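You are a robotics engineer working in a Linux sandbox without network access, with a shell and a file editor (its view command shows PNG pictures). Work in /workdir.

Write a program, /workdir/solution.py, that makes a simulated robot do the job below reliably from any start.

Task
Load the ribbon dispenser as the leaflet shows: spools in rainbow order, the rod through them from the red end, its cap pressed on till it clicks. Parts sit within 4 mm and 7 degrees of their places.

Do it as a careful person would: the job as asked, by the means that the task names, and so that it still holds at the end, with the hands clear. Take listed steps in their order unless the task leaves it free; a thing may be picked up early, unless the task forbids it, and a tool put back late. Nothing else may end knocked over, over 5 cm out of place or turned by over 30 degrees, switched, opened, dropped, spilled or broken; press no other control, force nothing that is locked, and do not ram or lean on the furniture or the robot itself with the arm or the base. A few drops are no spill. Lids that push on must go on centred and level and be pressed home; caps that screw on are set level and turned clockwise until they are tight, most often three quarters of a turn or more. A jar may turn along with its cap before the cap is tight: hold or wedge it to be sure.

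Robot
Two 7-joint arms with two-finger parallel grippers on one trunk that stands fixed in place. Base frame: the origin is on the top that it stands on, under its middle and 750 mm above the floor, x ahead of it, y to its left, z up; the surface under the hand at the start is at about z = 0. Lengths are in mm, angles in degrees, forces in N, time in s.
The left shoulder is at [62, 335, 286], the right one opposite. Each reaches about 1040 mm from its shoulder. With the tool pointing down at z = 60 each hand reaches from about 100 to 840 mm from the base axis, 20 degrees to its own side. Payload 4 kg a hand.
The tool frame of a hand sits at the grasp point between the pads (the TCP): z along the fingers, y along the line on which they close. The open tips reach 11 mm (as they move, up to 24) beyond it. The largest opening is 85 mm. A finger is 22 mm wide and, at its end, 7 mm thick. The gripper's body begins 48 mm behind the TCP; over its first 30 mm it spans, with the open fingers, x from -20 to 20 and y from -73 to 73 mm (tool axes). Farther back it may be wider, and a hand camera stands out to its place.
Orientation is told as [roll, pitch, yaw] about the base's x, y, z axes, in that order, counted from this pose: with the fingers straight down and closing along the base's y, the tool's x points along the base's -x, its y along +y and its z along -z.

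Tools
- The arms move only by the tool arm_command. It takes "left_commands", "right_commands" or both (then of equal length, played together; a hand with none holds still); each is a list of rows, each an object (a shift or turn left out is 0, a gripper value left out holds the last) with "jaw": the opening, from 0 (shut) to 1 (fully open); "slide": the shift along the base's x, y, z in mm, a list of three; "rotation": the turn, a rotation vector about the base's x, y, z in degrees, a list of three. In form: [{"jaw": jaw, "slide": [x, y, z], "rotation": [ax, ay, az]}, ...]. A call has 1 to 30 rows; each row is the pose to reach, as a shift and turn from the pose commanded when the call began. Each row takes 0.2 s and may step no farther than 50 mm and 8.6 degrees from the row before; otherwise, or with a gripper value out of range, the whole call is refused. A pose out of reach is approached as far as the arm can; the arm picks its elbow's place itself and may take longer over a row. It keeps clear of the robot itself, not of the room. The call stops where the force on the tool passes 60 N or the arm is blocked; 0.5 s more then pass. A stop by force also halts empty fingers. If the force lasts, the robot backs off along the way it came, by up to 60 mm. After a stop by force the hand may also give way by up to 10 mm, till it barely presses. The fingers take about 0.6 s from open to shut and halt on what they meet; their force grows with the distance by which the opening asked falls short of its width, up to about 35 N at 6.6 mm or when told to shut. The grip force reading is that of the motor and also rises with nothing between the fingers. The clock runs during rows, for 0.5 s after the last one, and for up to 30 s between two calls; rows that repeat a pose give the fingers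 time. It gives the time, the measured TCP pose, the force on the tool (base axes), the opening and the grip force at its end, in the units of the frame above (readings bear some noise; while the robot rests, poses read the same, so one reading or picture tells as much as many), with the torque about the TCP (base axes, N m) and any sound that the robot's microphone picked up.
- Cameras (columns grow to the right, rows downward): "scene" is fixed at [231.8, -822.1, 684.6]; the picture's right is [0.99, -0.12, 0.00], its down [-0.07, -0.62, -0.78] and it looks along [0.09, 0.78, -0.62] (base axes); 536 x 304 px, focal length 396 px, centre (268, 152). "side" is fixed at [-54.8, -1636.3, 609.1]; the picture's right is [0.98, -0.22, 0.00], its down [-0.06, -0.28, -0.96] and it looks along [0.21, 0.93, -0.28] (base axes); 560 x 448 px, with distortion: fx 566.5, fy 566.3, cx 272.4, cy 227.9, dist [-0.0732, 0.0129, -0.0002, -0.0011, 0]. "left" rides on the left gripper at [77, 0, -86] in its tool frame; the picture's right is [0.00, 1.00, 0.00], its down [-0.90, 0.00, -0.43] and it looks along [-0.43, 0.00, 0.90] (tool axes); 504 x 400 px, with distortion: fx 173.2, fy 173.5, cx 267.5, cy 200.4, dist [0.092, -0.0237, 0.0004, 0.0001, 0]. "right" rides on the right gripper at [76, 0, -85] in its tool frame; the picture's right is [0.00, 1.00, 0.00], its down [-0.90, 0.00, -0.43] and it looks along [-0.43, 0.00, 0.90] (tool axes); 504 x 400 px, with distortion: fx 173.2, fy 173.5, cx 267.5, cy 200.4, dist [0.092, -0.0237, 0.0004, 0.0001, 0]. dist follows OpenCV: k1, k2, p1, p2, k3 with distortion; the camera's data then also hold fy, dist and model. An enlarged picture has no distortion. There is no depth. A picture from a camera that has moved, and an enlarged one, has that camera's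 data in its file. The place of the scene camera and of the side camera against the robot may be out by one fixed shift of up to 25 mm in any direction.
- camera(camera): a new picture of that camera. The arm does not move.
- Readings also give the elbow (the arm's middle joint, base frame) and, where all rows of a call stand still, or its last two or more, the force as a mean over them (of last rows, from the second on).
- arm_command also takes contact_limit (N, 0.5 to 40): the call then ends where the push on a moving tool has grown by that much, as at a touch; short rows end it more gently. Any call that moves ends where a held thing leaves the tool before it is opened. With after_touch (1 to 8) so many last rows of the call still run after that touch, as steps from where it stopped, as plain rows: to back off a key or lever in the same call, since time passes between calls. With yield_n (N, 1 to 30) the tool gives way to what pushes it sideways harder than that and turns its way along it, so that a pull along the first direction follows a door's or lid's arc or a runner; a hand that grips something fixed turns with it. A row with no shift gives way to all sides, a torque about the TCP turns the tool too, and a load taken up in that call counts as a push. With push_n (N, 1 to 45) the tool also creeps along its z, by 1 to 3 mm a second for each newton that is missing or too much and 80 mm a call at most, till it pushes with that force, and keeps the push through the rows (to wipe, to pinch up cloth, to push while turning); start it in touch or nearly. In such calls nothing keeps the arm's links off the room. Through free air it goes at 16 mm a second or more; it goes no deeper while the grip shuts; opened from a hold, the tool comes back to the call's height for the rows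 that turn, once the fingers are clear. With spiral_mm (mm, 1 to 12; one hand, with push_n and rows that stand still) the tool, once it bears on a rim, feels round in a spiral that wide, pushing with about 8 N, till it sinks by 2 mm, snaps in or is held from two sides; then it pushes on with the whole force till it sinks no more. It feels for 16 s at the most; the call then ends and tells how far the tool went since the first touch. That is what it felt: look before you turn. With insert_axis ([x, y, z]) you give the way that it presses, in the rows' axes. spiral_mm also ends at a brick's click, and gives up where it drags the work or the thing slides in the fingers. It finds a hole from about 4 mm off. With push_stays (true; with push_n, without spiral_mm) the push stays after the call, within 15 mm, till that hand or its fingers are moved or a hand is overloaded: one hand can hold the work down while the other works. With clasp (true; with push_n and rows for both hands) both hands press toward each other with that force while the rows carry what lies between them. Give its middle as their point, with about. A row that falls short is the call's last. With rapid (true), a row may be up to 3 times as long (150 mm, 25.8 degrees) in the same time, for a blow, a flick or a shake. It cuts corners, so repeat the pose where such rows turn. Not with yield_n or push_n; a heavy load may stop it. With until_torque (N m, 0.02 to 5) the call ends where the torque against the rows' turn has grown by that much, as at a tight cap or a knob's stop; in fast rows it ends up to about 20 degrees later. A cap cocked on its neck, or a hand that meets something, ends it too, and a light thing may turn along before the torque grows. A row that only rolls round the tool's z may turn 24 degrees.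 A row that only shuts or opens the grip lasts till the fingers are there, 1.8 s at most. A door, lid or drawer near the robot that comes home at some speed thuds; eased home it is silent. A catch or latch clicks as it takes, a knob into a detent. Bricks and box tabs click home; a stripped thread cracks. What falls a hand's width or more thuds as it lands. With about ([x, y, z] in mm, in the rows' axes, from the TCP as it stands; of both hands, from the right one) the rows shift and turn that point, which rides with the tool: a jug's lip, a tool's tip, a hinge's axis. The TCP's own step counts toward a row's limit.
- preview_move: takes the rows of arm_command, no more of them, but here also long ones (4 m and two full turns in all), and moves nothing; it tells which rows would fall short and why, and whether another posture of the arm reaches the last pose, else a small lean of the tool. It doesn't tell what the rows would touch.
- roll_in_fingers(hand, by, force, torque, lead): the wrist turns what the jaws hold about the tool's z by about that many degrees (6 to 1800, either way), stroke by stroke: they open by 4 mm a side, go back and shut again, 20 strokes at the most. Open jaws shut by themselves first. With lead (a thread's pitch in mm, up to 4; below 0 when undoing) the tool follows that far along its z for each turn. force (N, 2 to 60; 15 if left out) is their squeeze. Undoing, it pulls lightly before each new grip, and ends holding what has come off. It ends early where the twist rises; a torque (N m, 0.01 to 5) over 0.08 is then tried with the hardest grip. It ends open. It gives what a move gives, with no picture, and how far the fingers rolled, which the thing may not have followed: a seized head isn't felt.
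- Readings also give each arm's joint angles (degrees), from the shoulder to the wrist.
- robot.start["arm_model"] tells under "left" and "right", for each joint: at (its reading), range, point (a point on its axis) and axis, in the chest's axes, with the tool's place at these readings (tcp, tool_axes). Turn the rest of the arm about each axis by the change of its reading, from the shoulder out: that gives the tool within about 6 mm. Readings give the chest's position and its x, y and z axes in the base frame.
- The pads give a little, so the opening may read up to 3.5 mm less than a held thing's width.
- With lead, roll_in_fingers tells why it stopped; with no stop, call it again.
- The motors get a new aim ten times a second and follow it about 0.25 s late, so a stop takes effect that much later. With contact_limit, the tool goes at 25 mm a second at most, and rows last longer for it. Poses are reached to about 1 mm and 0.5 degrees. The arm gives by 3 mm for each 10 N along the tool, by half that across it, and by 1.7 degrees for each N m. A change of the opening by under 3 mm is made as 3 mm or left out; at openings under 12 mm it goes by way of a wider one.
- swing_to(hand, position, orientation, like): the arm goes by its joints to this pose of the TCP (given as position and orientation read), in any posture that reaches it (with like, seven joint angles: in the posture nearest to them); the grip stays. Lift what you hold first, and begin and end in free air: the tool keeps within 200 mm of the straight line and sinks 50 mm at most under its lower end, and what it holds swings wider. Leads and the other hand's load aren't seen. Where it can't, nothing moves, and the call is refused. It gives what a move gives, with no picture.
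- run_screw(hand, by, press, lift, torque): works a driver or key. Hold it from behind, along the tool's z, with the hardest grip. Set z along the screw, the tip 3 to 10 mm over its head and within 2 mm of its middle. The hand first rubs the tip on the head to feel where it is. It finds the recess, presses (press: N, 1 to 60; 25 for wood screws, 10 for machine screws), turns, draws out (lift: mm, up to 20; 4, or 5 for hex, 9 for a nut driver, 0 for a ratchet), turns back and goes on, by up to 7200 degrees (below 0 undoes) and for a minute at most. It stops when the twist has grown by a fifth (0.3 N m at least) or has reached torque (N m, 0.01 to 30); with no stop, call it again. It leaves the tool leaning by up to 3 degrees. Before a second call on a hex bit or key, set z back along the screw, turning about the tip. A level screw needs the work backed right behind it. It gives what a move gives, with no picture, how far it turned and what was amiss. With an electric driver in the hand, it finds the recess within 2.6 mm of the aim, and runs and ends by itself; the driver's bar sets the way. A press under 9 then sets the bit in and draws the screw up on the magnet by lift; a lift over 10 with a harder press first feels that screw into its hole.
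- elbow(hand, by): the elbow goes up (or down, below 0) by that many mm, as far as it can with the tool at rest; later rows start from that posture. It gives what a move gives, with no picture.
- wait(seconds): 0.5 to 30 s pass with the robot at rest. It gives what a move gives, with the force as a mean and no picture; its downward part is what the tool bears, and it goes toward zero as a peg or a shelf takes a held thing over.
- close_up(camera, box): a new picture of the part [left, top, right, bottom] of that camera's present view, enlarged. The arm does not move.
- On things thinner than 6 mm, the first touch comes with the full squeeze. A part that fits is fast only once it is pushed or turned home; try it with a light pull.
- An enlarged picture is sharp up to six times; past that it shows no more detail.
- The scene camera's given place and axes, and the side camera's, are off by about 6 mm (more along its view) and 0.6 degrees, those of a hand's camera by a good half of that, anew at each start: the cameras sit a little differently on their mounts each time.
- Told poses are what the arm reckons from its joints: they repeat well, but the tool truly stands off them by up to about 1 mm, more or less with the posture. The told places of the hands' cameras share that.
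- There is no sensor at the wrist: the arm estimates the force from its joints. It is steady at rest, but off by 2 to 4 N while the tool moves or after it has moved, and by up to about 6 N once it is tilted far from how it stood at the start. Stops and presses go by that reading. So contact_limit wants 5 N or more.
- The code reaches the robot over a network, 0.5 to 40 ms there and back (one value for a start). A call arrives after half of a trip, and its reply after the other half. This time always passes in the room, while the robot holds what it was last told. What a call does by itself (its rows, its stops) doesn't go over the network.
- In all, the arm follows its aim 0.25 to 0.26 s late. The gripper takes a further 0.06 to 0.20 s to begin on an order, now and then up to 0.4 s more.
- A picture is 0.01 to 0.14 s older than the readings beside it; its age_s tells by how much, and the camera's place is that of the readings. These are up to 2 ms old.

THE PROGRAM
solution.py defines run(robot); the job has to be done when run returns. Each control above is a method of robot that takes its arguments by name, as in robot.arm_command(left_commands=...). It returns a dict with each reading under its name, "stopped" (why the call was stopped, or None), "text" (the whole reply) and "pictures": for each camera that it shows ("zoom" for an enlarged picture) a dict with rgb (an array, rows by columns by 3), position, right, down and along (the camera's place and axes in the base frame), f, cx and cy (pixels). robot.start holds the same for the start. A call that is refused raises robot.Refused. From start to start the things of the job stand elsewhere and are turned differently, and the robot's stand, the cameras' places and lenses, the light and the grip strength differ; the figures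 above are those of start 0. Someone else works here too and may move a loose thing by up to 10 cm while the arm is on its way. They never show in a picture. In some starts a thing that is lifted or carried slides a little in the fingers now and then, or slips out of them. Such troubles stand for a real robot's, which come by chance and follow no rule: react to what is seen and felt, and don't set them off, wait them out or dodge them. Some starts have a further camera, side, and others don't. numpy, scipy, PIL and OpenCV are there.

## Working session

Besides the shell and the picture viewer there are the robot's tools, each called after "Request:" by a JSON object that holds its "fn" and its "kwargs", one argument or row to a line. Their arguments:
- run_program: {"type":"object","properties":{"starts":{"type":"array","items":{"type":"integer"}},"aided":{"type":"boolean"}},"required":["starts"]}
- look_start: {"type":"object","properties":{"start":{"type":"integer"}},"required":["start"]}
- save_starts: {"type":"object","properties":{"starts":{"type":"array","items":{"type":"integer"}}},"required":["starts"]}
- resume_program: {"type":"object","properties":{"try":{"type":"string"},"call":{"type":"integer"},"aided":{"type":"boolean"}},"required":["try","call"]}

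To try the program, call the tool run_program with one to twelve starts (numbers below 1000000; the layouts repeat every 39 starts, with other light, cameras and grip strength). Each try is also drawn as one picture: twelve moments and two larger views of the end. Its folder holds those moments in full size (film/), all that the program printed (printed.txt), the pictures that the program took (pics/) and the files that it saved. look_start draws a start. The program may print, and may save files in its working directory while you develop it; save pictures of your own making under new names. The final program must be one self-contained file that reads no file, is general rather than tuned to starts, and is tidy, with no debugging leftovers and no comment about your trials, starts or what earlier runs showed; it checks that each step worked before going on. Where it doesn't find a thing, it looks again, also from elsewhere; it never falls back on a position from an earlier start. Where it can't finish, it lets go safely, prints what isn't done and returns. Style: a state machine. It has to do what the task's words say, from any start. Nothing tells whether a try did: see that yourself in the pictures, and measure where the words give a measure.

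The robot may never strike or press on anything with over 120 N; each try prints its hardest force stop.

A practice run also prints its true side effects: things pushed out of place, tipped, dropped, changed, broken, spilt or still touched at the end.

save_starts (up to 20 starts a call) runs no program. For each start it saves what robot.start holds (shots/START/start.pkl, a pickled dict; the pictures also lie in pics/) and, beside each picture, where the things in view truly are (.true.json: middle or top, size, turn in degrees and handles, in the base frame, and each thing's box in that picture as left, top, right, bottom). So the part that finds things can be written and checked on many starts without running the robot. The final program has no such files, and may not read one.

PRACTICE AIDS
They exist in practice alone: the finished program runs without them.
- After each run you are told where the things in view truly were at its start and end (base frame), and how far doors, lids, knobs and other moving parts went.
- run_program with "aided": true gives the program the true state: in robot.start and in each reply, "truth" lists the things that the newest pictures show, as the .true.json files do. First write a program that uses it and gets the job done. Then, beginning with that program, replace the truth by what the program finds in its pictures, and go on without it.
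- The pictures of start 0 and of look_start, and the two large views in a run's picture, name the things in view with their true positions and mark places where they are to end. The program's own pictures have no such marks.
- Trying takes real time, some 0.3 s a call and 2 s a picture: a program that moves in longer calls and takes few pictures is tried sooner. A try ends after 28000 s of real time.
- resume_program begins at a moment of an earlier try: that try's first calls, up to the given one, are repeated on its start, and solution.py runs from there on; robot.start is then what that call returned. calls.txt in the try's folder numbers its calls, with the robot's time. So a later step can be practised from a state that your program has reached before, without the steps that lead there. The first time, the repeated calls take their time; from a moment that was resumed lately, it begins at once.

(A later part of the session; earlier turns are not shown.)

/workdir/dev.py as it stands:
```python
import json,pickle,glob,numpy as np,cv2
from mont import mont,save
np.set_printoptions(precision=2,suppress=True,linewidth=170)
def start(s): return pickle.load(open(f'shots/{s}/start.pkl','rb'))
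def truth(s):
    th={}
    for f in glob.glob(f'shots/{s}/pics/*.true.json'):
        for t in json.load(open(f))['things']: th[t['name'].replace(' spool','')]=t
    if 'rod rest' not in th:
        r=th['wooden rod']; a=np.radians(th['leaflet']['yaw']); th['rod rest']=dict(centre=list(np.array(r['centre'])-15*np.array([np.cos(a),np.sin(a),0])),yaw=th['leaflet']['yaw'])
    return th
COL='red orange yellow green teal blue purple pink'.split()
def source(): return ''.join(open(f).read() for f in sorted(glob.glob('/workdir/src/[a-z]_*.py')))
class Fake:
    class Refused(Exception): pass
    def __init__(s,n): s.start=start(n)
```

```bash
cd /workdir && cat src/a_shapes.py src/c_finding.py
```

```text
"""Loads the ribbon dispenser: eight spools in rainbow order, the rod, then its cap.

The hand cameras find and measure every part by fitting its outline. A planner with
a model of both arms picks the grasps, postures and paths. Job is the state machine.
Lengths are in mm, angles in degrees, poses are 4 x 4 matrices in the base frame.
"""
from collections import Counter, namedtuple
from contextlib import suppress
from copy import copy
from functools import cached_property, lru_cache
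from itertools import product

import cv2
import numpy as np
from scipy import ndimage
from scipy.optimize import least_squares
from scipy.sparse.csgraph import dijkstra
from scipy.spatial import ConvexHull
from scipy.spatial.distance import cdist
from scipy.spatial.transform import Rotation

RAINBOW = ("red", "orange", "yellow", "green", "teal", "blue", "purple", "pink")
X, Y, Z = np.eye(3)


class Setback(Exception):
    """A step did not work out; the state machine looks again and retries."""


class NoWay(Setback):
    """The arms cannot get to where a step needs them."""


# ------------------------------------------------------------------ geometry

def unit(vectors):
    return vectors / np.maximum(np.linalg.norm(vectors, axis=-1, keepdims=True), 1e-9)


def turn(degrees):
    """The rotation matrix of a rotation vector."""
    return Rotation.from_rotvec(degrees, degrees=True).as_matrix()


def make_pose(position=(0, 0, 0), rotation=np.eye(3)):
    pose = np.tile(np.eye(4), (*np.shape(position)[:-1], 1, 1))
    pose[..., :3, :3], pose[..., :3, 3] = rotation, position
    return pose


def aimed(position, axis, hint=X):
    """A pose whose z lies along the axis and whose x is as near the hint as can be."""
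    z = unit(np.asarray(axis, float))
    side = np.cross(z, hint)
    y = unit(side if np.linalg.norm(side) > 1e-3 else np.cross(z, np.roll(hint, 1)))
    return make_pose(position, np.column_stack([np.cross(y, z), y, z]))


def shifted(pose, by):
    moved = np.array(pose)
    moved[..., :3, 3] += by
    return moved


def placed(pose, points):
    """Points of a frame, or of a stack of frames, told in the outer frame."""
    return np.asarray(points) @ np.swapaxes(pose[..., :3, :3], -1, -2) + pose[..., None, :3, 3]


def local(pose, points):
    return (np.asarray(points) - pose[:3, 3]) @ pose[:3, :3]


def difference(start, end):
    """The shift and the rotation vector that lead from one pose to another."""
    rotation = Rotation.from_matrix(end[:3, :3] @ start[:3, :3].T)
    return end[:3, 3] - start[:3, 3], rotation.as_rotvec(degrees=True)


def distance(a, b):
    return float(np.linalg.norm(a[:3, 3] - b[:3, 3]))


def angle(a, b):
    return float(np.degrees(np.arccos(np.clip(unit(a) @ unit(b), -1, 1))))


def circle(radius, z, count=16):
    t = np.linspace(0, 2 * np.pi, count, endpoint=False)
    return np.column_stack([radius * np.cos(t), radius * np.sin(t), np.full(count, z)])


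def lattice(xs, ys, zs):
    return np.array(list(product(xs, ys, zs)), float)


def grid(corner, counts, step):
    """Spots on the table, in rows along x and columns along y."""
    return np.dstack([np.indices(counts).transpose(1, 2, 0) * step + corner, np.zeros(counts)])


def beyond_hull(corners, spots):
    """How far spots lie, seen from above, outside the corners' hull."""
    sides = ConvexHull(corners[:, :2], qhull_options="QJ").equations
    return (spots[..., :2] @ sides[:, :2].T + sides[:, 2]).max(axis=-1)


def balls(centres, radius):
    centres = np.atleast_2d(centres)
    return np.column_stack([centres, np.full(len(centres), radius)])


def stroke(start, end, spacing=4.0):
    """Points along a straight edge, each followed by the edge's direction."""
    start, end = np.asarray(start, float), np.asarray(end, float)
    count = max(2, int(np.linalg.norm(end - start) / spacing))
    points = start + np.outer((np.arange(count) + 0.5) / count, end - start)
    return np.hstack([points, np.tile(unit(end - start), (count, 1))])


def hoop(radius, z, count):
    """Points along a circular edge, each followed by the edge's direction."""
    points = circle(radius, z, count)
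    return np.hstack([points, unit(np.cross(Z, points))])


# -------------------------------------------------------------------- shapes

class Shape:
    """Convex pieces, sharp edges, round sides (r0, z0, r1, z1) and a filling of balls.

    Coloured rings (radius, z, outward, upward) give painted spots and the way they face.
    Marks are circles on the end faces, which count only where these are well in view.
    """

    def __init__(self, pieces, edges=(), barrels=(), filling=None, rings=(), marks=()):
        self.corners = np.vstack(pieces)
        self.planes = [np.unique(ConvexHull(piece).equations.round(4), axis=0) for piece in pieces]
        self.edges, self.marks, self.barrels, self.filling = list(edges), marks, barrels, filling
        self.paint = np.array([circle(*ring[:2], 40) for ring in rings]).reshape(-1, 3)
        self.facing = np.array([circle(*ring[2:], 40) for ring in rings]).reshape(-1, 3)

    def outline(self, eye):
        """The edges and the silhouette lines for an eye given in the shape's frame."""
        lines = self.edges + [mark for mark in self.marks
                              if unit(eye - mark[0, 2] * Z)[2] * np.sign(mark[0, 2]) > 0.25]
        heading, away = np.arctan2(eye[1], eye[0]), np.hypot(eye[0], eye[1])
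        for r0, z0, r1, z1 in self.barrels:
            grazing = (r0 + (r1 - r0) * (eye[2] - z0) / (z1 - z0)) / max(away, 1e-6)
            if abs(grazing) < 0.95:
                for t in heading + np.arccos(grazing) * np.array([-1, 1]):
                    out = np.array([np.cos(t), np.sin(t), 0])
                    lines.append(stroke(out * r0 + Z * z0, out * r1 + Z * z1,
                                        np.clip(abs(z1 - z0) / 10, 0.7, 4)))
        return np.vstack(lines)


def drum(*rims):
    return np.vstack([circle(radius, z, 24) for radius, z in rims])


SPOOL_RADIUS, SPOOL_HALF = 25.0, 11.0
SPOOL = Shape([drum((24.7, -11), (24.7, 11))], [hoop(24.7, z, 48) for z in (-11, 11)],
              marks=[hoop(radius, z, count) for z in (-11, 11)
                     for radius, count in ((11, 32), (6.5, 16))],
              filling=np.vstack([balls(circle(15, z, 8), 11) for z in (-2, 2)]),
              rings=[(24, z, 1, 0) for z in (-5, 0, 5)]
              + [(radius, 11 * side, 0, side) for radius in (16, 20) for side in (-1, 1)])

# The cap's z points from its opening to its closed top.
CAP_RADIUS, CAP_HALF = 12.0, 12.5
BEVEL_HEIGHT = 15.2  # of its middle, when it stands on its bevel
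CAP = Shape([drum((12, -12.5), (12, 9.5), (9, 12.5))],
            [hoop(9, 12.5, 32), hoop(12, 9.5, 32), hoop(12, -12.5, 32)],
            [(12, -12.5, 12, 9.5), (12, 9.5, 9, 12.5)], balls([[0, 0, -3], [0, 0, 3]], 14),
            [(12, -5, 1, 0), (12, 3, 1, 0), (5, 12.5, 0, 1), (9, -12.5, 0, -1)],
            [hoop(4.2, -12.5, 24)])

# The rod's origin is the middle of its knob and its z points to its tip.
KNOB_HALF, ROD_TIP, ROD_REST_HEIGHT = 13.5, 268.5, 28.0
ROD = Shape([drum((9, -13.5), (12, -10.5), (12, 12), (10.5, 13.5)),
             drum((4, 13.5), (4, 263.5), (1.5, ROD_TIP))],
            [hoop(9, -13.5, 20), hoop(10.5, 13.5, 20), hoop(1.5, ROD_TIP, 10)],
            [(12, -10.5, 12, 12), (4, 14, 4, 263.5), (4, 263.5, 1.5, ROD_TIP)],
            np.vstack([balls([0, 0, 0], 15), balls(lattice([0], [0], range(20, 269, 8)), 5)]))
KNOB = Shape([drum((9, -13.5), (12, -10.5), (12, 12), (10.5, 13.5))],
             [hoop(9, -13.5, 20), hoop(10.5, 13.5, 20)], [(12, -10.5, 12, 12)])

# The rest's origin is the middle of its underside; its x points to the rod's tip.
ROD_REST = Shape([lattice((-85, 85), (-20, 20), (0, 30))])
REST_FROM_KNOB = 112.5

# The dispenser's x runs from the red end to the pink end; its label faces -y.
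END_OUTSIDE, END_INSIDE, SIDE_OUTSIDE, SIDE_INSIDE = 120.5, 108.5, 40.0, 26.3
HOLE_HEIGHT, SEAT_HEIGHT, WALL_HEIGHT = 39.4, 39.0, 30.5
PERCH = 11.0  # how much too high a spool sits that is caught on a divider
DIVIDERS = np.arange(-3, 4) * 27.6
SLOTS = np.convolve([-END_INSIDE - 0.5, *DIVIDERS, END_INSIDE + 0.5], (0.5, 0.5), "valid")


def dispenser_shape():
    gable = [(-40, 1.5), (-40, 39.5), (-14, 57.4), (14, 57.4), (40, 39.5), (40, 1.5)]
    pieces = [lattice((-END_INSIDE, END_INSIDE), (-SIDE_OUTSIDE, SIDE_OUTSIDE), (0, WALL_HEIGHT))]
    edges = [stroke((x + face, -25, WALL_HEIGHT), (x + face, 25, WALL_HEIGHT), 6)
             for x in DIVIDERS for face in (-0.5, 0.5)]
    for side in (-1, 1):
        faces = side * END_INSIDE, side * END_OUTSIDE
        pieces.append(np.array([(x, y, z) for x in faces for y, z in gable], float))
        for x in faces:
            edges += [stroke((x, *a), (x, *b), 2.5) for a, b in zip(gable[1:4], gable[2:5])]
            edges.append(hoop(6.5, x, 16)[:, [2, 0, 1, 5, 3, 4]] + (0, 0, HOLE_HEIGHT, 0, 0, 0))
        edges += [stroke((faces[1], *gable[a]), (faces[1], *gable[b]))
                  for a, b in ((0, 1), (4, 5), (5, 0))]
        edges += [stroke((-END_INSIDE, side * y, z), (END_INSIDE, side * y, z), 6) for y, z in
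                  ((SIDE_INSIDE, WALL_HEIGHT), (SIDE_OUTSIDE, WALL_HEIGHT), (SIDE_OUTSIDE, 1.5))]
    filling = np.vstack([balls(lattice(np.linspace(-105, 105, 9), (-24, 24), (19,)), 19),
                         balls(lattice(np.linspace(-100, 100, 9), (0,), (40,)), 27)])
    return Shape(pieces, edges, filling=filling)


DISPENSER = dispenser_shape()

# The leaflet's origin is the middle of its lower edge; it leans back along y.
LEAFLET_HALF, LEAFLET_LEAN, LEAFLET_DEPTH, LEAFLET_HEIGHT = 210, 134, 193, 265
LEAFLET = Shape(
    [np.vstack([lattice((-LEAFLET_HALF, LEAFLET_HALF), (0, LEAFLET_DEPTH), (0,)),
                lattice((-LEAFLET_HALF, LEAFLET_HALF), (LEAFLET_LEAN, LEAFLET_DEPTH),
                        (LEAFLET_HEIGHT,))])],
    [stroke((-LEAFLET_HALF, 0, 0), (LEAFLET_HALF, 0, 0), 8)]
    + [stroke((x, 0, 0), (x, LEAFLET_LEAN, LEAFLET_HEIGHT), 8)
       for x in (-LEAFLET_HALF, LEAFLET_HALF)])

SHAPES = {"dispenser": DISPENSER, "rod": ROD, "knob": KNOB, "rod rest": ROD_REST,
          "cap": CAP, "leaflet": LEAFLET, **dict.fromkeys(RAINBOW, SPOOL)}

# Where each part belongs, in the dispenser's frame.
HOMES = {"rod": aimed((-END_OUTSIDE - KNOB_HALF, 0, HOLE_HEIGHT), X, Z),
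         "cap": aimed((END_OUTSIDE + CAP_HALF, 0, HOLE_HEIGHT), X, Z),
         **{name: aimed((x, 0, SEAT_HEIGHT), X, Z) for name, x in zip(RAINBOW, SLOTS)}}


class Thing:
    def __init__(self, name, pose):
        self.name, self.shape, self.pose = name, SHAPES[name], pose

    @property
    def position(self):
        return self.pose[:3, 3]

    @property
    def axis(self):
        return self.pose[:3, 2]

    def distances(self, points):
        """A lower bound of each point's distance from the thing, below zero inside it."""
        points = local(self.pose, points)
        return np.min([(points @ planes[:, :3].T + planes[:, 3]).max(axis=-1)
                       for planes in self.shape.planes], axis=0)

    def hides(self, eye, points, skin=0.4):
        """Which points the thing covers from the eye; its outermost skin does not count."""
        eye, points = local(self.pose, eye), local(self.pose, points)
        hidden = np.zeros(len(points), bool)
        for planes in self.shape.planes:
            height = points @ planes[:, :3].T + planes[:, 3] + skin
            rate = (eye - points) @ planes[:, :3].T
            crossing = -height / np.where(np.abs(rate) < 1e-9, 1e-9, rate)
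            enters = np.where(rate < 0, crossing, 0).max(axis=1)
            leaves = np.where(rate >= 0, crossing, 1).min(axis=1)
            hidden |= np.maximum(enters, 0) < np.minimum(leaves, 1)
        return hidden


# ------------------------------------------------------------- finding things

# Patterns are patches (x from, x to, y from, y to, weight) in a thing's own frame.
PATTERNS = {
    "dispenser": [(-120, 120, -40, 40, 0.2), (-120, 120, -40, -26, 0.15), (-120, 120, 26, 40, 0.15),
                  (-120, 120, -62, -46, -0.15), (-120, 120, 46, 62, -0.15),
                  (-148, -128, -40, 40, -0.1), (128, 148, -40, 40, -0.1)],
    "rod": [(15, 195, -4, 4, 0.4), (195, 266, -4, 4, 0.3), (15, 195, -36, -8, -0.15),
            (15, 195, 8, 36, -0.15), (200, 266, -20, -8, -0.1), (200, 266, 8, 20, -0.1),
            (-12, 10, -10, 10, -0.12), (272, 292, -5, 5, -0.08)]}
SEARCH_STEP = 4.0
SEARCH_AREA = grid((-200, -660), (312, 300), SEARCH_STEP)


def best_places(name, image, count=3):
    """The upright poses, with their scores, at which a thing's pattern fits a top view best."""
    step, spots = SEARCH_STEP, SEARCH_AREA
    radius = int(np.abs(PATTERNS[name]).max() * 1.08 / step)
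    across = (np.indices((2 * radius + 1,) * 2).transpose(1, 2, 0) - radius) * step
    yaws, scores = np.arange(0, 180 if name == "dispenser" else 360, 3), []
    for yaw in yaws:
        x, y = np.moveaxis(across @ turn(yaw * Z)[:2, :2], 2, 0)
        kernel = np.zeros(x.shape, np.float32)
        for x0, x1, y0, y1, weight in PATTERNS[name]:
            patch = ((np.minimum(x - x0, x1 - x) / step + 0.5).clip(0, 1)
                     * (np.minimum(y - y0, y1 - y) / step + 0.5).clip(0, 1))
            kernel += weight * patch / patch.sum()
        scores.append(cv2.filter2D(image, -1, kernel, borderType=cv2.BORDER_CONSTANT))
    best, turned, places = np.max(scores, axis=0), np.argmax(scores, axis=0), []
    for _ in range(count):
        cell = np.unravel_index(best.argmax(), best.shape)
        places.append((best[cell], make_pose(spots[cell], turn(yaws[turned[cell]] * Z))))
        best[np.linalg.norm(spots - spots[cell], axis=2) < 50] = -1
    return places


def pale_wood_view(pictures, height, covers):
    """A top view of how much paler and yellower than the table each spot at that height is."""
    spots = SEARCH_AREA + height * Z
    total, weights = np.zeros((2, *spots.shape[:2]), np.float32)
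    for picture in pictures:
        seen = picture.shows(spots.reshape(-1, 3), covers).reshape(total.shape)
        tones = picture.sample(picture.tones, spots[seen])
        wood = is_wood(tones) & ~has_colour(tones, "orange")
        pale = 0.6 * tones[:, 2] - 6 * (tones[:, 0] + tones[:, 1])
        pale = np.where(wood, pale - np.median(pale[wood]) if wood.any() else 0, 0)
        weight = np.linalg.norm(spots[seen] - picture.eye, axis=1) ** -4
        total[seen] += weight * 1e10 * pale.clip(-0.4, 1.2)
        weights[seen] += weight * 1e10
    return total / np.maximum(weights, 0.01)


def parallax(pictures, point, covers):
    """The widest angle between two of the lines along which the pictures show a point."""
    lines = [picture.eye - point for picture in pictures
             if picture.shows(point[None], covers)[0] and picture.scale(point) > 0.3]
    return max((angle(a, b) for a, b in product(lines, lines)), default=0)


def radius_of(name):
    return CAP_RADIUS if name == "cap" else SPOOL_RADIUS


def on_table(thing):
    """Whether a spool or the cap stands on the table on one of its faces."""
    return abs(thing.axis[2]) > 0.99 and thing.position[2] < 16


def blobs(picture, name):
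    """The middles of the patches in a thing's colour that are about as big as it on the table."""
    white, found = washed_out(picture.tones) & (name in ("pink", "yellow")), []
    for glare in (False, True):
        mask = has_colour(picture.tones, name, glare=glare) | (white & glare)
        mask = cv2.morphologyEx(mask.astype(np.uint8), cv2.MORPH_OPEN, np.ones((2, 2)))
        _, _, stats, middles = cv2.connectedComponentsWithStats(mask)
        for area, middle in zip(stats[1:, cv2.CC_STAT_AREA], middles[1:] - 0.5):
            point = picture.on_level(middle, 17)[0]
            full = np.pi * (radius_of(name) * picture.scale(point)) ** 2
            if (max(0.15 * full, 10) < area < 5 * full and picture.shows(point[None])[0]
                    and all(np.linalg.norm(middle - other) > 2 for _, other in found)):
                found.append((abs(np.log(area / full)), middle))
    return [middle for _, middle in sorted(found, key=lambda patch: patch[0])[:8]]


def paint_of(picture, thing, covers):
    """The tones of a spool's or the cap's painted spots; None if few of them are in view."""
    points = placed(thing.pose, thing.shape.paint)
    facing = (unit(picture.eye - points) * (thing.shape.facing @ thing.pose[:3, :3].T)).sum(axis=1)
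    points = points[facing > 0.3]
    seen = picture.shows(points, [cover for cover in covers if cover.name != "rod"], skin=-2.5)
    enough = seen.sum() >= max(15, 0.2 * len(points))
    return picture.sample(picture.tones, points[seen]) if enough else None


def colour_share(picture, thing, covers, glare=False):
    """The share of a spool or of the cap that shows its colour; None if little is in view.

    It tends to a half where glare washes the colour out altogether.
    """
    tones = paint_of(picture, thing, covers)
    if tones is None:
        return None
    match = has_colour(tones, thing.name, shaded=True, glare=glare)
    return (match.sum() + 4) / ((match | ~washed_out(tones)).sum() + 8)


def miscoloured(picture, thing, covers):
    """Whether a spool on the table shows another's colour; pink may be a pale red."""
    tones = paint_of(picture, thing, covers)
    return thing.name != "cap" and tones is not None and on_table(thing) and any(
        has_colour(tones, name, glare=True).mean() > 0.25
        for name in RAINBOW if name not in (thing.name, "pink"))


def stands_out(picture, name, fit, covers):
    """Whether a spool or the cap shows its colour, and a ring round it does not.

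    A pale colour counts only within a clear outline.
    """
    thing = Thing(name, fit.pose)
    ring = placed(aimed(thing.position, picture.eye - thing.position),
                  circle(radius_of(name) + 12, 0, 24))
    around = has_colour(picture.sample(picture.tones, ring), name).mean()
    return (colour_share(picture, thing, covers, fit.quality > 0.68) or 0) > 0.6 and around < 0.2


def resting_poses(picture, name, pixel, heights=()):
    """How a spool or the cap at a pixel may lie: poses, with the freedoms of their fits.

    The first is the way it was laid out; at the given heights it may lie in any way.
    """
    def at(height):
        return picture.on_level(pixel, height)[0]

    half, ways = (CAP_HALF, 2) if name == "cap" else (SPOOL_HALF, 1)
    slide = [9 * X, 9 * Y]
    poses = [(aimed(at(half), up), freedoms(slide)) for up in (Z, -Z)[:ways]]
    poses += [(aimed(at(radius_of(name)), axis), freedoms(slide, [18 * Z]))
              for axis in circle(1, 0, 12)[:6 * ways]]
    if name == "cap":
        poses += [(aimed(at(BEVEL_HEIGHT), axis), freedoms(slide, [25 * Z]))
                  for axis in circle(1, -1, 8)]
    for height, axis in product(heights, [Z, *circle(1, 0, 8)[:4 * ways], *circle(1, 1, 6)]):
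        pose = aimed(at(height), axis)
        poses.append((pose, freedoms(9 * np.eye(3), 24 * pose[:3, :2].T)))
    return poses


def label_evidence(pictures, pose, covers):
    """Above zero if the dispenser's label is seen where this pose has it, below if opposite.

    The label, teal with white letters, lacks the redness of the wood.
    """
    evidence = 0.0
    for picture, side in product(pictures, (-1, 1)):
        points = placed(pose, lattice(range(-44, 45, 4), (side * SIDE_OUTSIDE,), (12, 17, 22)))
        facing = unit(picture.eye - points.mean(axis=0)) @ pose[:3, 1] * side
        seen = picture.shows(points, covers)
        if facing * picture.scale(points.mean(axis=0)) > 0.15 and seen.sum() > 25:
            share = (picture.sample(picture.tones, points[seen])[:, 0] < 0.1).mean()
            evidence -= side * seen.mean() * (1.0 if share > 0.6 else -0.4 if share < 0.1 else 0.0)
    return evidence
```

```bash
cd /workdir && ls runs | tail -8; ls runs/029_start334; grep -n "" runs/029_start334/log.txt | sed -n '/#300/,/#360/p' | cut -c1-190 | head -90
```

```text
028_start320
028_start321
029_start330
029_start331
029_start332
029_start333
029_start334
029_start335
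calls.pkl
calls.txt
film
film.png
log.txt
pics
printed.txt
solution.py
```

```bash
cd /workdir && cat rp.py | head -120; cat x_drop.py; cat lg
```

```text
# offline access to a recorded run
from dev import *
import re,sys,time
exec(source()); exec(open('devtools.py').read())
class Rec:
    def __init__(s,run):
        P=pickle.load(open(f'runs/{run}/calls.pkl','rb')); s.start=P[0][1]; s.snaps=[c for c in P if c[0]=='snap']
        s.calls={}; n=0
        for c in P[1:]:
            if c[0] in('snap','refused'): continue
            n+=1
            s.calls[n]=c
        s.job=Job(s); s.arms=s.job.arms; s.eyes=s.job.eyes; s.room=s.job.room
    class Refused(Exception): pass
    def truth(s,n):
        T=truth_things(s.start.get('truth',[]))
        for k,c in s.calls.items():
            if k<=n: T.update(truth_things(c[2].get('truth',[])))
        return T
    def restore(s,n):
        c=([c for c in s.snaps if c[1]<=n] or s.snaps[:1])[-1]
        s.room.stood=[np.zeros(3)]+[p[:3,3] for p in s.snaps[0][3].values()]; _restore(s.job,c); s.at(n)
    def at(s,n):
        for k in sorted(s.calls):
            if k<=n and 'left_position' in s.calls[k][2]: s.arms[0].take_in(s.calls[k][2])
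    def pic(s,n):
        k,a,o=s.calls[n]; s.at(n); arm=s.arms[a['camera']=='right']
        return Picture(o['pictures']['zoom' if k=='close_up' else a['camera']],arm.lens,s.eyes.robot_balls())
    def looks(s): return [n for n,c in s.calls.items() if c[0]=='camera']
def overlay(p,things,covers=(),k=2,extra=None):
    im=cv2.resize(p.rgb,None,fx=k,fy=k,interpolation=cv2.INTER_CUBIC)
    for t in things:
        for q in traced(p,t,freedoms([X]),covers)[0]: cv2.circle(im,tuple(int(round(v)) for v in (q+.5)*k-.5),1,(0,255,255),-1)
    for q in (p.project(extra) if extra is not None else ()): cv2.circle(im,tuple(int(round(v)) for v in (q+.5)*k-.5),1,(255,0,255),-1)
    return im


# ---- dev only: lets chosen parts fall, as a slip would
import random as _rd
_DROPS=dict(globals().get('_DROPLIST',{}))
def _maybe_drop(arm,chance):
    if arm.load and _DROPS.get(arm.load.name,0)>0 and _rd.random()<chance:
        _DROPS[arm.load.name]-=1; _log('  ! TEST DROP',arm.load.name,arm.carried.position)
        arm.command([{'jaw':(arm.gap+8)/85}]*3+[{'jaw':0}]*3); raise Setback('test drop')
_sw=Arm.swing
def _swing(s,q):
    if s.load and _DROPS.get(s.load.name,0)>0 and _rd.random()<.7:
        try: _sw(s,s.posture+(q-s.posture)*_rd.uniform(.1,1))
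        except s.robot.Refused: pass
        _maybe_drop(s,1)
    return _sw(s,q)
Arm.swing=_swing
#!/bin/bash
# lg RUN: the notable lines of a log
for r in "$@"; do echo "== $r"; grep -E "SETBACK|LOSE|  ! |STATE (search|find_label|set_down|relocate|give_up|finish)|home\? .* False|Error|END|line [0-9]" /workdir/runs/$r/log.txt | cut -c1-${W:-170} | head -${N:-25}; done
```

```bash
cd /workdir && grep -n "closed to 0" runs/029_start334/log.txt; n=$(grep -n "closed to 0" runs/029_start334/log.txt | head -1 | cut -d: -f1); sed -n "$((n-75)),$((n+45))p" runs/029_start334/log.txt | cut -c1-170
```

```text
267: 634.9 #333 SETBACK the fingers closed to 0 mm
 464.1 #254 STATE release pink
 467.2 #258   look cap:3.0 dis:2.9 | lost [] votes 2.0 leaf
 467.2 #258   refer ('dispenser', 0.88, 119) [ 0.2 -2.7 -1.9]
 467.2 #258   home? pink True ('pink', 0.9, 44) [-0.1  0.2 -1.8]
 467.2 #258 STATE inspect rod
 471.3 #259   reach left -6.8 [ 269.  -155.9  174.8] [ 4.1  0.  -9.1] dq 2
 471.3 #260   look cap:1.7 dis:2.0 rod:1.2 | lost [] votes 3.0 leaf
 471.3 #260   refer ('dispenser', 0.81, 328) [ 0.2  0.3 -0.7]
 471.3 #260   home? red True ('red', 0.7, 48) [-0.3  0.3 -1. ]
 471.3 #260   home? orange True ('orange', 0.72, 55) [ 0.9 -0.1  1. ]
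 471.3 #260   home? yellow True ('yellow', 0.58, 55) [-0.4  0.   1.1]
 471.3 #260   home? green True ('green', 0.58, 52) [ 0.2 -0.4 -0. ]
 471.3 #260   home? teal True ('teal', 0.67, 53) [-0.3 -0.1  0.1]
 471.3 #260   home? blue True ('blue', 0.75, 50) [ 1.2 -0.7  0.3]
 471.3 #260   home? purple True ('purple', 0.78, 56) [ 0.5 -0.3  0.4]
 471.3 #260   home? pink True ('pink', 0.6, 46) [ 1.1 -0.3  0.1]
 471.3 #260 STATE fetch rod
 477.2 #261   reach left 10.5 [369.6   0.2 107.5] [  0.   0. -10.] dq 1
 478.5 #263   look dis:1.8 rod:2.5 | lost [] votes 3.3 leaf
 483.6 #266   grip 23.7
 484.9 #267 STATE aim rod
 486.8 #268   ! TEST DROP rod [330.6 134.5 100.2]
 489.1 #269 SETBACK test drop
 489.1 #269 STATE recover rod
 489.1 #269   LOSE rod [('knob', 0.43, 49), ('rod', 0.73, 112), ('knob', 0.43, 49)]
 489.1 #269 STATE search rod
 492.7 #270   reach left 0.6 [288.2  34.  206.5] [ 2.3  4.7 -8.5] dq 2
 492.7 #271   look dis:1.7 | lost ['rod'] votes 3.3 leaf
 492.7 #271 STATE search rod
 504.9 #274   reach right 0.6 [336.6 211.  202.5] [ 4.9  1.7 -8.6] dq 2
 504.9 #275   look  | lost ['rod'] votes 3.3 leaf
 504.9 #275 STATE search rod
 522.1 #279   reach left 1.2 [265.6 128.5 157.1] [-7.5 -1.6 -6.4] dq 2
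 522.1 #280   look dis:0.5 | lost ['rod'] votes 3.3 leaf
 522.1 #280 STATE search rod
 531.3 #282   reach right 0.8 [ 377.9 -138.4  205.7] [-5.   1.7 -8.5] dq 1
 531.3 #283   look cap:0.6 dis:0.4 | lost ['rod'] votes 3.7 leaf
 531.3 #283 STATE search rod
 538.7 #284   reach right 1.2 [ 328.8 -111.4  206. ] [-1.6 -5.  -8.5] dq 2
 538.7 #285   look dis:0.4 rod:111.5 | lost [] votes 3.7 leaf
 538.7 #285 STATE fetch cap
 550.2 #286   reach right 8.9 [ 385.  -435.7   95. ] [-1.8  6.8 -7.1] dq 1
 551.7 #288   look cap:0.9 dis:0.8 | lost [] votes 3.7 leaf
 556.4 #291   grip 24.1
 557.8 #292 STATE brace cap
 561.3 #293   ! TEST DROP cap [ 332.6 -375.6   78.9]
 563.6 #294 SETBACK test drop
 563.6 #294 STATE recover cap
 563.6 #294   LOSE cap [('dispenser', 0.29, 281), ('dispenser', 0.2, 329), ('cap', 0.91, 97)]
 563.6 #294 STATE search cap
 569.7 #296   reach left 0.3 [ 375.9 -279.6  202.8] [-2.3 -4.6 -8.6] dq 0
 569.7 #297   look cap:1.4 | lost [] votes 3.7 leaf
 569.7 #297 STATE fetch cap
 579.4 #299   reach right 18.8 [ 361.4 -359.9   91.7] [ 2.   6.8 -7.1] dq 1
 580.7 #301   look cap:4.2 dis:1.5 | lost [] votes 3.7 leaf
 580.7 #302 STATE fetch cap
 585.8 #303   reach right 42.3 [ 382.7 -347.7   91.8] [-6.8  2.  -7.1] dq 0
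 586.7 #305   look cap:0.4 dis:1.6 | lost [] votes 4.1 leaf
 591.7 #309   grip 23.7
 593.0 #310 STATE brace cap
 593.0 #310 STATE set_down cap
 600.0 #311   reach right 2.6 [297.6  65.2  92.7] [ 7.1 -0.  -7.1] dq 1
 600.0 #312   look  | lost [] votes 4.1 leaf
 600.0 #312   hold [('cap', 0.9, 85), ('cap', 0.9, 87)] [-1.7 -0.3  3.6] 5.5
 603.4 #314   let go [-1.3  0.3  4.3]
 606.8 #317 STATE fetch cap
 613.5 #319   reach right 19.9 [324.4  65.4  93.1] [-2.6  0.  -9.7] dq 2
 614.4 #321   look cap:0.6 dis:1.3 | lost [] votes 4.3 leaf
 619.3 #325   grip 24.1
 620.6 #326 STATE brace cap
 623.3 #327   reach right 7.2 [ 333.9 -320.9  119.6] [-3.   1.9 -9.3] dq 0
 628.5 #328   reach left 4.1 [252.9 -22.3 118.1] [ -0.   0. -10.] dq 0
 630.0 #330   look dis:2.1 | lost [] votes 4.3 leaf
 634.9 #333   grip 0.0
 634.9 #333   LOSE rod [('dispenser', 0.49, 121), ('dispenser', 0.38, 99), ('dispenser', 0.09, 98)]
 634.9 #333 SETBACK the fingers closed to 0 mm
 634.9 #333 STATE recover cap
 634.9 #333   let go [-0.6  1.4 -0.1]
 638.3 #336 STATE search rod
 645.8 #338   reach left 0.8 [346.  -20.1 216.7] [-4.4 -0.  -9. ] dq 0
 645.8 #339   look dis:2.0 | lost ['rod'] votes 4.7 leaf
 645.8 #339 STATE search rod
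 654.9 #341   reach left 0.7 [346.5 -77.5 206.6] [-4.7 -2.3 -8.5] dq 0
 654.9 #342   look dis:2.8 | lost ['rod'] votes 5.1 leaf
 654.9 #342 STATE search rod
 661.8 #344   reach left 1.4 [257.8 223.8 156.9] [-6.4 -4.2 -6.4] dq 1
 661.8 #345   look rod:81.9 | lost [] votes 5.1 leaf
 661.8 #345 STATE set_down rod
 668.0 #346    ! swing_to stopped (right hand): the held thing left the tool; the commanded pose ['heard: thud, thud'] [array([-2.5, -1.1, -0.6]), array([-0.9, -0.3,  0.8
 668.0 #346 SETBACK stopped (right hand): the held thing left the tool; the commanded pose is now the measured one
 668.0 #346 STATE recover rod
 668.0 #346   LOSE cap [('knob', 0.02, 106), ('rod', 0.43, 487), ('knob', 0.06, 131)]
 668.0 #346 STATE search rod
 670.7 #347   reach right 0.5 [ 388.5 -517.4  206.6] [-1.7  5.  -8.5] dq 4
 670.7 #348   home? cap False ('cap', 0.19, 82) [-3.6  0.4  3.2]
 670.7 #348   look  | lost ['cap'] votes 5.1 leaf
 670.7 #348 STATE search rod
 676.9 #350   reach left 0.4 [ 311.6 -219.4  228.7] [ 1.7 -1.7 -9.7] dq 1
 676.9 #351   home? cap False ('cap', 0.03, 57) [-1.2  0.  -0.4]
 676.9 #351   look cap:0.6 dis:0.9 | lost [] votes 5.1 leaf
 676.9 #351 STATE fetch rod
 683.6 #352   reach left 10.3 [327.7 134.3  91.3] [ -0.    0.3 -10. ] dq 1
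 684.5 #354   look rod:80.9 | lost [] votes 5.1 leaf
 689.3 #357   grip 23.7
 690.7 #358 STATE aim rod
 694.3 #360   reach left 8.3 [193.8 247.6  97. ] [-4.8 -1.3 -8.7] dq 0
 697.2 #361   reach right -7.6 [ 297.8 -108.   253.9] [-2.2  3.9 -8.9] dq 4
 697.2 #362   look dis:0.3 | lost [] votes 5.1 leaf
 697.2 #363   refer ('dispenser', 0.94, 152) [-0.4  0.2 -0.9]
 703.2 #364   reach right -3.9 [ 354.1 -139.1  214. ] [-5.2  4.9 -7. ] dq 0
 703.2 #365   look dis:0.4 | lost [] votes 5.5 leaf
 703.2 #366   refer ('dispenser', 0.91, 137) [ 0.   0.  -0.1]
 703.2 #366   hold [('rod', 0.33, 190), ('rod', 0.6, 165)] [8.  0.7 0.7] 8.6
 705.9 #369   refer ('dispenser', 0.9, 137) [ 0. -0. -0.]
 705.9 #369   hold [('rod', 0.62, 126), ('rod', 0.63, 128)] [-3.3  0.5 -0.6] 0.3
 705.9 #369 STATE thread rod
 708.1 #371   look dis:0.5 | lost [] votes 5.9 leaf
 710.4 #373   look dis:0.1 | lost [] votes 6.3 leaf
 712.8 #375   look dis:0.1 | lost [] votes 6.7 leaf
 715.3 #377   look dis:0.2 | lost [] votes 7.1 leaf
 717.5 #379   look dis:0.3 | lost [] votes 7.5 leaf
```

```bash
cd /workdir && sed -n 1,150p src/e_planner.py
```

```text
# ------------------------------------------------------------------ the room

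class Room:
    """The things found so far, and the ground that was seen to be bare table.

    Where no bare table was seen, something unknown stands: a low thing if the patch
    is small, else one of any height.
    """
    CELL, CORNER, CELLS, LOW = 10.0, np.array([-400.0, -1000.0]), (170, 190), 170.0

    def __init__(self):
        self.things = {}
        self.lost = set()  # things that are no longer where they were last seen
        self.fitted = {}   # the poses, in the dispenser's frame, of the parts that sit in it
        self.stood = [np.zeros(3)]  # places where things have stood, so surely on the table
        self.spots = grid(self.CORNER, self.CELLS, self.CELL)
        self.bare = np.zeros(self.CELLS, bool)
        self.margins = np.zeros((*self.CELLS, 2), np.float32)

    def others(self, *names):
        return [thing for name, thing in self.things.items()
                if name not in names and name not in self.lost]

    def knows(self, name):
        return name in self.things and name not in self.lost

    def home(self, name):
        return self.things["dispenser"].pose @ HOMES[name]

    def put(self, name, pose):
        """Notes where a thing is; what sits in the dispenser moves along with it."""
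        if name not in self.things:
            self.stood.append(pose[:3, 3])
        self.things[name] = Thing(name, pose)
        self.lost.discard(name)
        self.fitted.pop(name, None)
        if name == "dispenser":
            self.things.update({part: Thing(part, pose @ seat)
                                for part, seat in self.fitted.items()})

    def fit(self, name, seat):
        self.put(name, self.things["dispenser"].pose @ seat)
        self.fitted[name] = seat

    def lose(self, name):
        self.lost.add(name)
        self.fitted.pop(name, None)

    def travel_left(self, rod):
        """How far a rod has yet to go, if its tip is in the dispenser; else None."""
        if "dispenser" not in self.things:
            return None
        knob, tip = local(self.things["dispenser"].pose, placed(rod.pose, [0 * Z, ROD_TIP * Z]))
        in_line = np.hypot(tip[1], tip[2] - HOLE_HEIGHT) < 9
        threaded = in_line and tip[0] > max(-END_OUTSIDE, knob[0])
        return HOMES["rod"][0, 3] - knob[0] if threaded else None

    def lodged(self, name):
        """Whether a part sticks in the dispenser, so that it is where the dispenser is."""
        if name == "rod":
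            return self.travel_left(self.things[name]) is not None
        return name in RAINBOW and distance(self.things[name].pose, self.home(name)) < 2 * PERCH

    def imagined(self):
        """A copy in which things can be moved for planning."""
        room = copy(self)
        room.things, room.lost, room.fitted = dict(self.things), set(self.lost), dict(self.fitted)
        return room

    def remove(self, name):
        self.things.pop(name, None)
        self.fitted.pop(name, None)

    def overhang(self, spots):
        """How far spots lie outside the ground that is surely table."""
        return beyond_hull(np.array(self.stood), spots)

    def clear(self, cells):
        """Notes cells as free of anything unknown."""
        self.bare |= cells
        free = ndimage.binary_opening(self.bare, np.ones((3, 3)))
        for thing in self.things.values():
            free |= thing.distances(self.spots + 8 * Z) < (10 if thing.name == "leaflet" else 25)
        patches = ndimage.label(~ndimage.binary_closing(free, np.ones((3, 3))))[0]
        areas = np.bincount(patches.ravel())[patches]
        for level, largest in enumerate((12, 250)):
            free = (patches == 0) | (areas <= largest)
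            self.margins[..., level] = self.CELL * (ndimage.distance_transform_edt(free)
                                                    - ndimage.distance_transform_edt(~free))

    def margin(self, points):
        """How far points lie from low unknown things, and from tall ones."""
        cells = (points[..., :2] - self.CORNER) / self.CELL
        return np.moveaxis(lookup(self.margins, cells[..., ::-1]), -1, 0)

    def unknown_gaps(self, centres, radii):
        low, tall = self.margin(centres)
        return np.minimum(np.maximum(low, centres[..., 2] - self.LOW), tall) - radii - 5

    def gaps(self, sets, things, robot_balls):
        """For each set of balls, its gaps to the table, the unknown, the robot and each thing."""
        centres, radii = sets[..., :3], sets[..., 3]
        padded = np.dstack([centres, radii + radii.clip(None, 12)])
        gaps = [(centres[..., 2] - radii).min(axis=1),
                self.unknown_gaps(centres, radii).min(axis=1),
                ball_gaps(padded, robot_balls)]
        for thing in things:
            corners = placed(thing.pose, thing.shape.corners)
            near = centres[..., 2] - radii < corners[:, 2].max() + 50
            spread = radii[near][:, None] + 50
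            near[near] = np.all((centres[near] > corners.min(axis=0) - spread)
                                & (centres[near] < corners.max(axis=0) + spread), axis=1)
            each = np.full(radii.shape, 50.0)
            each[near] = thing.distances(centres[near]) - radii[near]
            gaps.append(each.min(axis=1))
        return np.column_stack(gaps)


# ------------------------------------------------------------------ planning

# A route is a few tool poses that are joined by straight moves, with the load that
# it is meant for. An option holds an arm's postures for the first and the last pose.
Route = namedtuple("Route", "poses cost load")
Option = namedtuple("Option", "cost arm route posture last")


def route_by(pose, *shifts, cost=0.0, load=None):
    """The route through a pose shifted in each of these ways, or to the pose alone."""
    return Route([shifted(pose, shift) for shift in shifts or (0,)], cost, load)


def travel(start, end):
    """The cost of going from one posture to another."""
    return np.abs(end - start).max(axis=-1) / 70


def best_first(options):
    return sorted(options,
                  key=lambda option: option.cost + travel(option.arm.posture, option.posture))


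def dearer(options, extra):
    return [option._replace(cost=option.cost + extra) for option in options]


def stops_along(routes, spacing):
    """The same number of poses along each route, about that far apart."""
    keys = np.array([route.poses for route in routes]).swapaxes(0, 1)
    stops = [keys[0]]
    for a, b in zip(keys, keys[1:]):
```

```bash
cd /workdir && sed -n 150,275p src/b_picture.py; cat devtools.py
```

```text
    """Which tones have a colour; shade shifts its hue a little, and glare pales it."""
    colour = COLOURS["teal" if name == "cap" else name]
    hue, strength = hue_and_strength(tones)
    weakest = colour.weakest * np.where(glare & (tones[..., 2] > 0.3), 0.55, 1)
    match = ((np.abs((hue - colour.hue + 180) % 360 - 180) < colour.spread * (1.3 if shaded else 1))
             & (strength > weakest) & (strength < colour.strongest))
    return match & (shaded | (tones[..., 2] > colour.darkest))


def washed_out(tones):
    return (hue_and_strength(tones)[1] < 0.22) & (tones[..., 2] > 0.25)


def is_wood(tones):
    hue, strength = hue_and_strength(tones)
    return (hue > -68) & (hue < -28) & (strength > 0.29) & (tones[..., 2] > -1.0)


# ----------------------------------------------------------- fitting outlines

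Fit = namedtuple("Fit", "pose quality count")


def moved_by(pose, twist):
    """The pose shifted and turned about its origin by a twist in base axes."""
    return make_pose(pose[:3, 3] + twist[:3], turn(twist[3:]) @ pose[:3, :3])


def freedoms(shifts=(), turns=()):
    """The twists by which a fit may vary a pose; their sizes are the expected errors."""
    return np.array([[*v, 0, 0, 0] for v in shifts] + [[0, 0, 0, *v] for v in turns], float)


def traced(picture, thing, twists, covers):
    """The thing's visible outline: pixels, edge normals and pixel motion per twist."""
    outline = thing.shape.outline(local(thing.pose, picture.eye))
    points, tangents = placed(thing.pose, outline[:, :3]), outline[:, 3:] @ thing.pose[:3, :3].T
    if covers is None:
        seen = picture.in_frame(picture.project(points)) & ~thing.hides(picture.eye, points)
    else:
        seen = picture.shows(points, [thing, *covers])
    points, tangents = points[seen], tangents[seen]
    pixels = picture.project(points)
    normals = unit(picture.project(points + 0.1 * tangents) - pixels)[:, ::-1] * (-1, 1)
    speeds = twists[:, None, :3] + np.cross(np.radians(twists[:, None, 3:]),
                                            points - thing.position)
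    return pixels, normals, (picture.project(points + 0.01 * speeds) - pixels) / 0.01


def alignment(field, pixels, normals):
    """How clearly an edge with the given normal runs through each pixel, from -1 to 1."""
    (nx, ny), found = normals.T, lookup(field, pixels)
    return found[..., 0] * (nx * nx - ny * ny) + found[..., 1] * 2 * nx * ny


def best_twist(pictures, traces, freedom_count):
    """Searches, from coarse to fine, for the mix of twists that lays the outline on edges."""
    rng = np.random.default_rng(0)
    mixes = rng.uniform(-1, 1, (1200, freedom_count))
    mixes[0] = 0
    for spread in (0.14, 0.07, 0.035, 0.02):
        scores = np.zeros(len(mixes))
        for picture, (pixels, normals, motion) in zip(pictures, traces):
            if len(pixels):
                few = slice(None, None, len(pixels) // 200 + 1)
                blur = max(0.6, 0.6 * spread * np.linalg.norm(motion, axis=2).mean(axis=1).max())
                field = cv2.GaussianBlur(picture.edge_field, (0, 0), blur)
                moved = pixels[few] + np.tensordot(mixes, motion[:, few], 1)
                scores += alignment(field, moved, normals[few]).mean(axis=1) * len(pixels)
        best = mixes[np.argsort(-scores)[:20]]
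        mixes = np.vstack([best,
                           np.repeat(best, 20, 0) + rng.normal(0, spread, (400, freedom_count))])
    return best[0]


def edge_offsets(picture, pixels, normals, reach):
    """How far along each normal the nearest clear edge lies, and how clear it is."""
    steps = np.linspace(-2 * reach, 2 * reach, 33)
    line = pixels[:, None] + steps[:, None] * normals[:, None]
    profile = sum(lookup(picture.shades, line + k * normals[:, None, ::-1] * (-1, 1))
                  for k in (-1, 0, 1)) / 3
    slope = np.linalg.norm(np.gradient(profile, steps, axis=1), axis=2)
    slope = cv2.GaussianBlur(slope, (7, 1), 0.5 / (steps[1] - steps[0]))
    before, at, after = slope[:, :-2], slope[:, 1:-1], slope[:, 2:]
    clarity = np.where((at >= before) & (at > after), at ** 2 / (at ** 2 + 0.25 ** 2), 0)
    best = np.arange(len(pixels)), (clarity * np.sqrt(at)
                                    * np.exp(-(steps[1:-1] / reach) ** 2)).argmax(axis=1)
    vertex = (after - before)[best] / np.maximum(2 * (2 * at - before - after)[best], 1e-6)
    return steps[1:-1][best[1]] + np.clip(vertex, -1, 1) * (steps[1] - steps[0]), clarity[best]


def fit_outline(pictures, name, pose, twists, covers=(), search=True):
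    """Fits a thing's outline to the pictures' edges.

    Covers are the things that may hide it; None means that it is in the camera's own
    fingers. The quality tells how much of the outline lies along clear edges.
    """
    thing, total = Thing(name, pose), np.zeros(len(twists))
    if search:
        traces = [traced(picture, thing, twists, covers) for picture in pictures]
        total = best_twist(pictures, traces, len(twists))
    for width in (1.6, 1.2, 0.9, 0.7, 0.7):
        thing.pose = moved_by(pose, total @ twists)
        rows, misses, weights, matches = [], [], [], []
        for picture in pictures:
            pixels, normals, motion = traced(picture, thing, twists, covers)
            if len(pixels):
                reach = width * max(1.4, picture.scale(thing.position) * 0.8)
                offsets, clarity = edge_offsets(picture, pixels, normals, reach)
                rows.append((motion * normals).sum(axis=2).T / reach)
                misses.append(offsets / reach)
                weights.append(clarity)
                found = pixels + offsets.clip(-reach, reach)[:, None] * normals
                matches.append(alignment(picture.edge_field, found, normals))
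        if sum(map(len, rows)) < 15:
            return Fit(pose, 0.0, 0)
        rows, misses, weights = np.vstack(rows), np.concatenate(misses), np.concatenate(weights)
        step = np.zeros(len(twists))
        for _ in range(4):
            trust = weights / (1 + ((misses - rows @ step) / 0.5) ** 2) ** 2
            step = np.linalg.solve((rows.T * trust) @ rows + np.eye(len(step)),
                                   (rows.T * trust) @ misses - total)
        total = total + step
    return Fit(moved_by(pose, total @ twists), float(np.concatenate(matches).mean()), len(misses))


# ---- dev only
import pickle as _pk, time as _time
np.set_printoptions(precision=1,suppress=True,linewidth=160)
def truth_things(tr):
    out={}
    for t in tr:
        n=t['name'].replace(' spool',''); c=np.array(t['centre'],float); R=turn([0,0,t['yaw']])
        if n in RAINBOW: out[n]=Thing(n,make_pose(c))
        elif n=='end cap': out['cap']=Thing('cap',make_pose(c))
        elif n=='ribbon dispenser': out['dispenser']=Thing('dispenser',make_pose(c*(1,1,0),R))
        elif n=='leaflet' and t['size'][0]>400 and c[1]>-400: out[n]=Thing(n,make_pose(c*(1,1,0)-96.5*R[:,1],R))
        elif n=='wooden rod':
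            R=turn([0,0,t['yaw']+90]); ax=R[:,0]; out['rod']=Thing('rod',aimed(c-127.5*ax,ax,Z)); out['rod rest']=Thing('rod rest',make_pose((c-15*ax)*(1,1,0),R))
    return out

def _restore(job,c):
    r=job.room; r.things={k:Thing(k,p) for k,p in c[3].items()}; r.fitted=dict(c[4]); r.lost=set(); r.clear(c[5]); job.part=c[2]
    for a,d in zip(job.arms,c[6]): a.lens.__dict__.update(d)
    if len(c)>7:
        x=c[7]; r.lost=set(x['lost']); r.stood=x['stood']; job.eyes.label_votes=x['votes']; job.eyes.sightings=[Sighting(*v) for v in x['sightings']]; job.eyes.moves.update(x['moves']); job.inspected=x['inspected']
        for a,l,cl in zip(job.arms,x['loads'],x['claims']): a.load=l and Thing(*l); a.claim=cl
```

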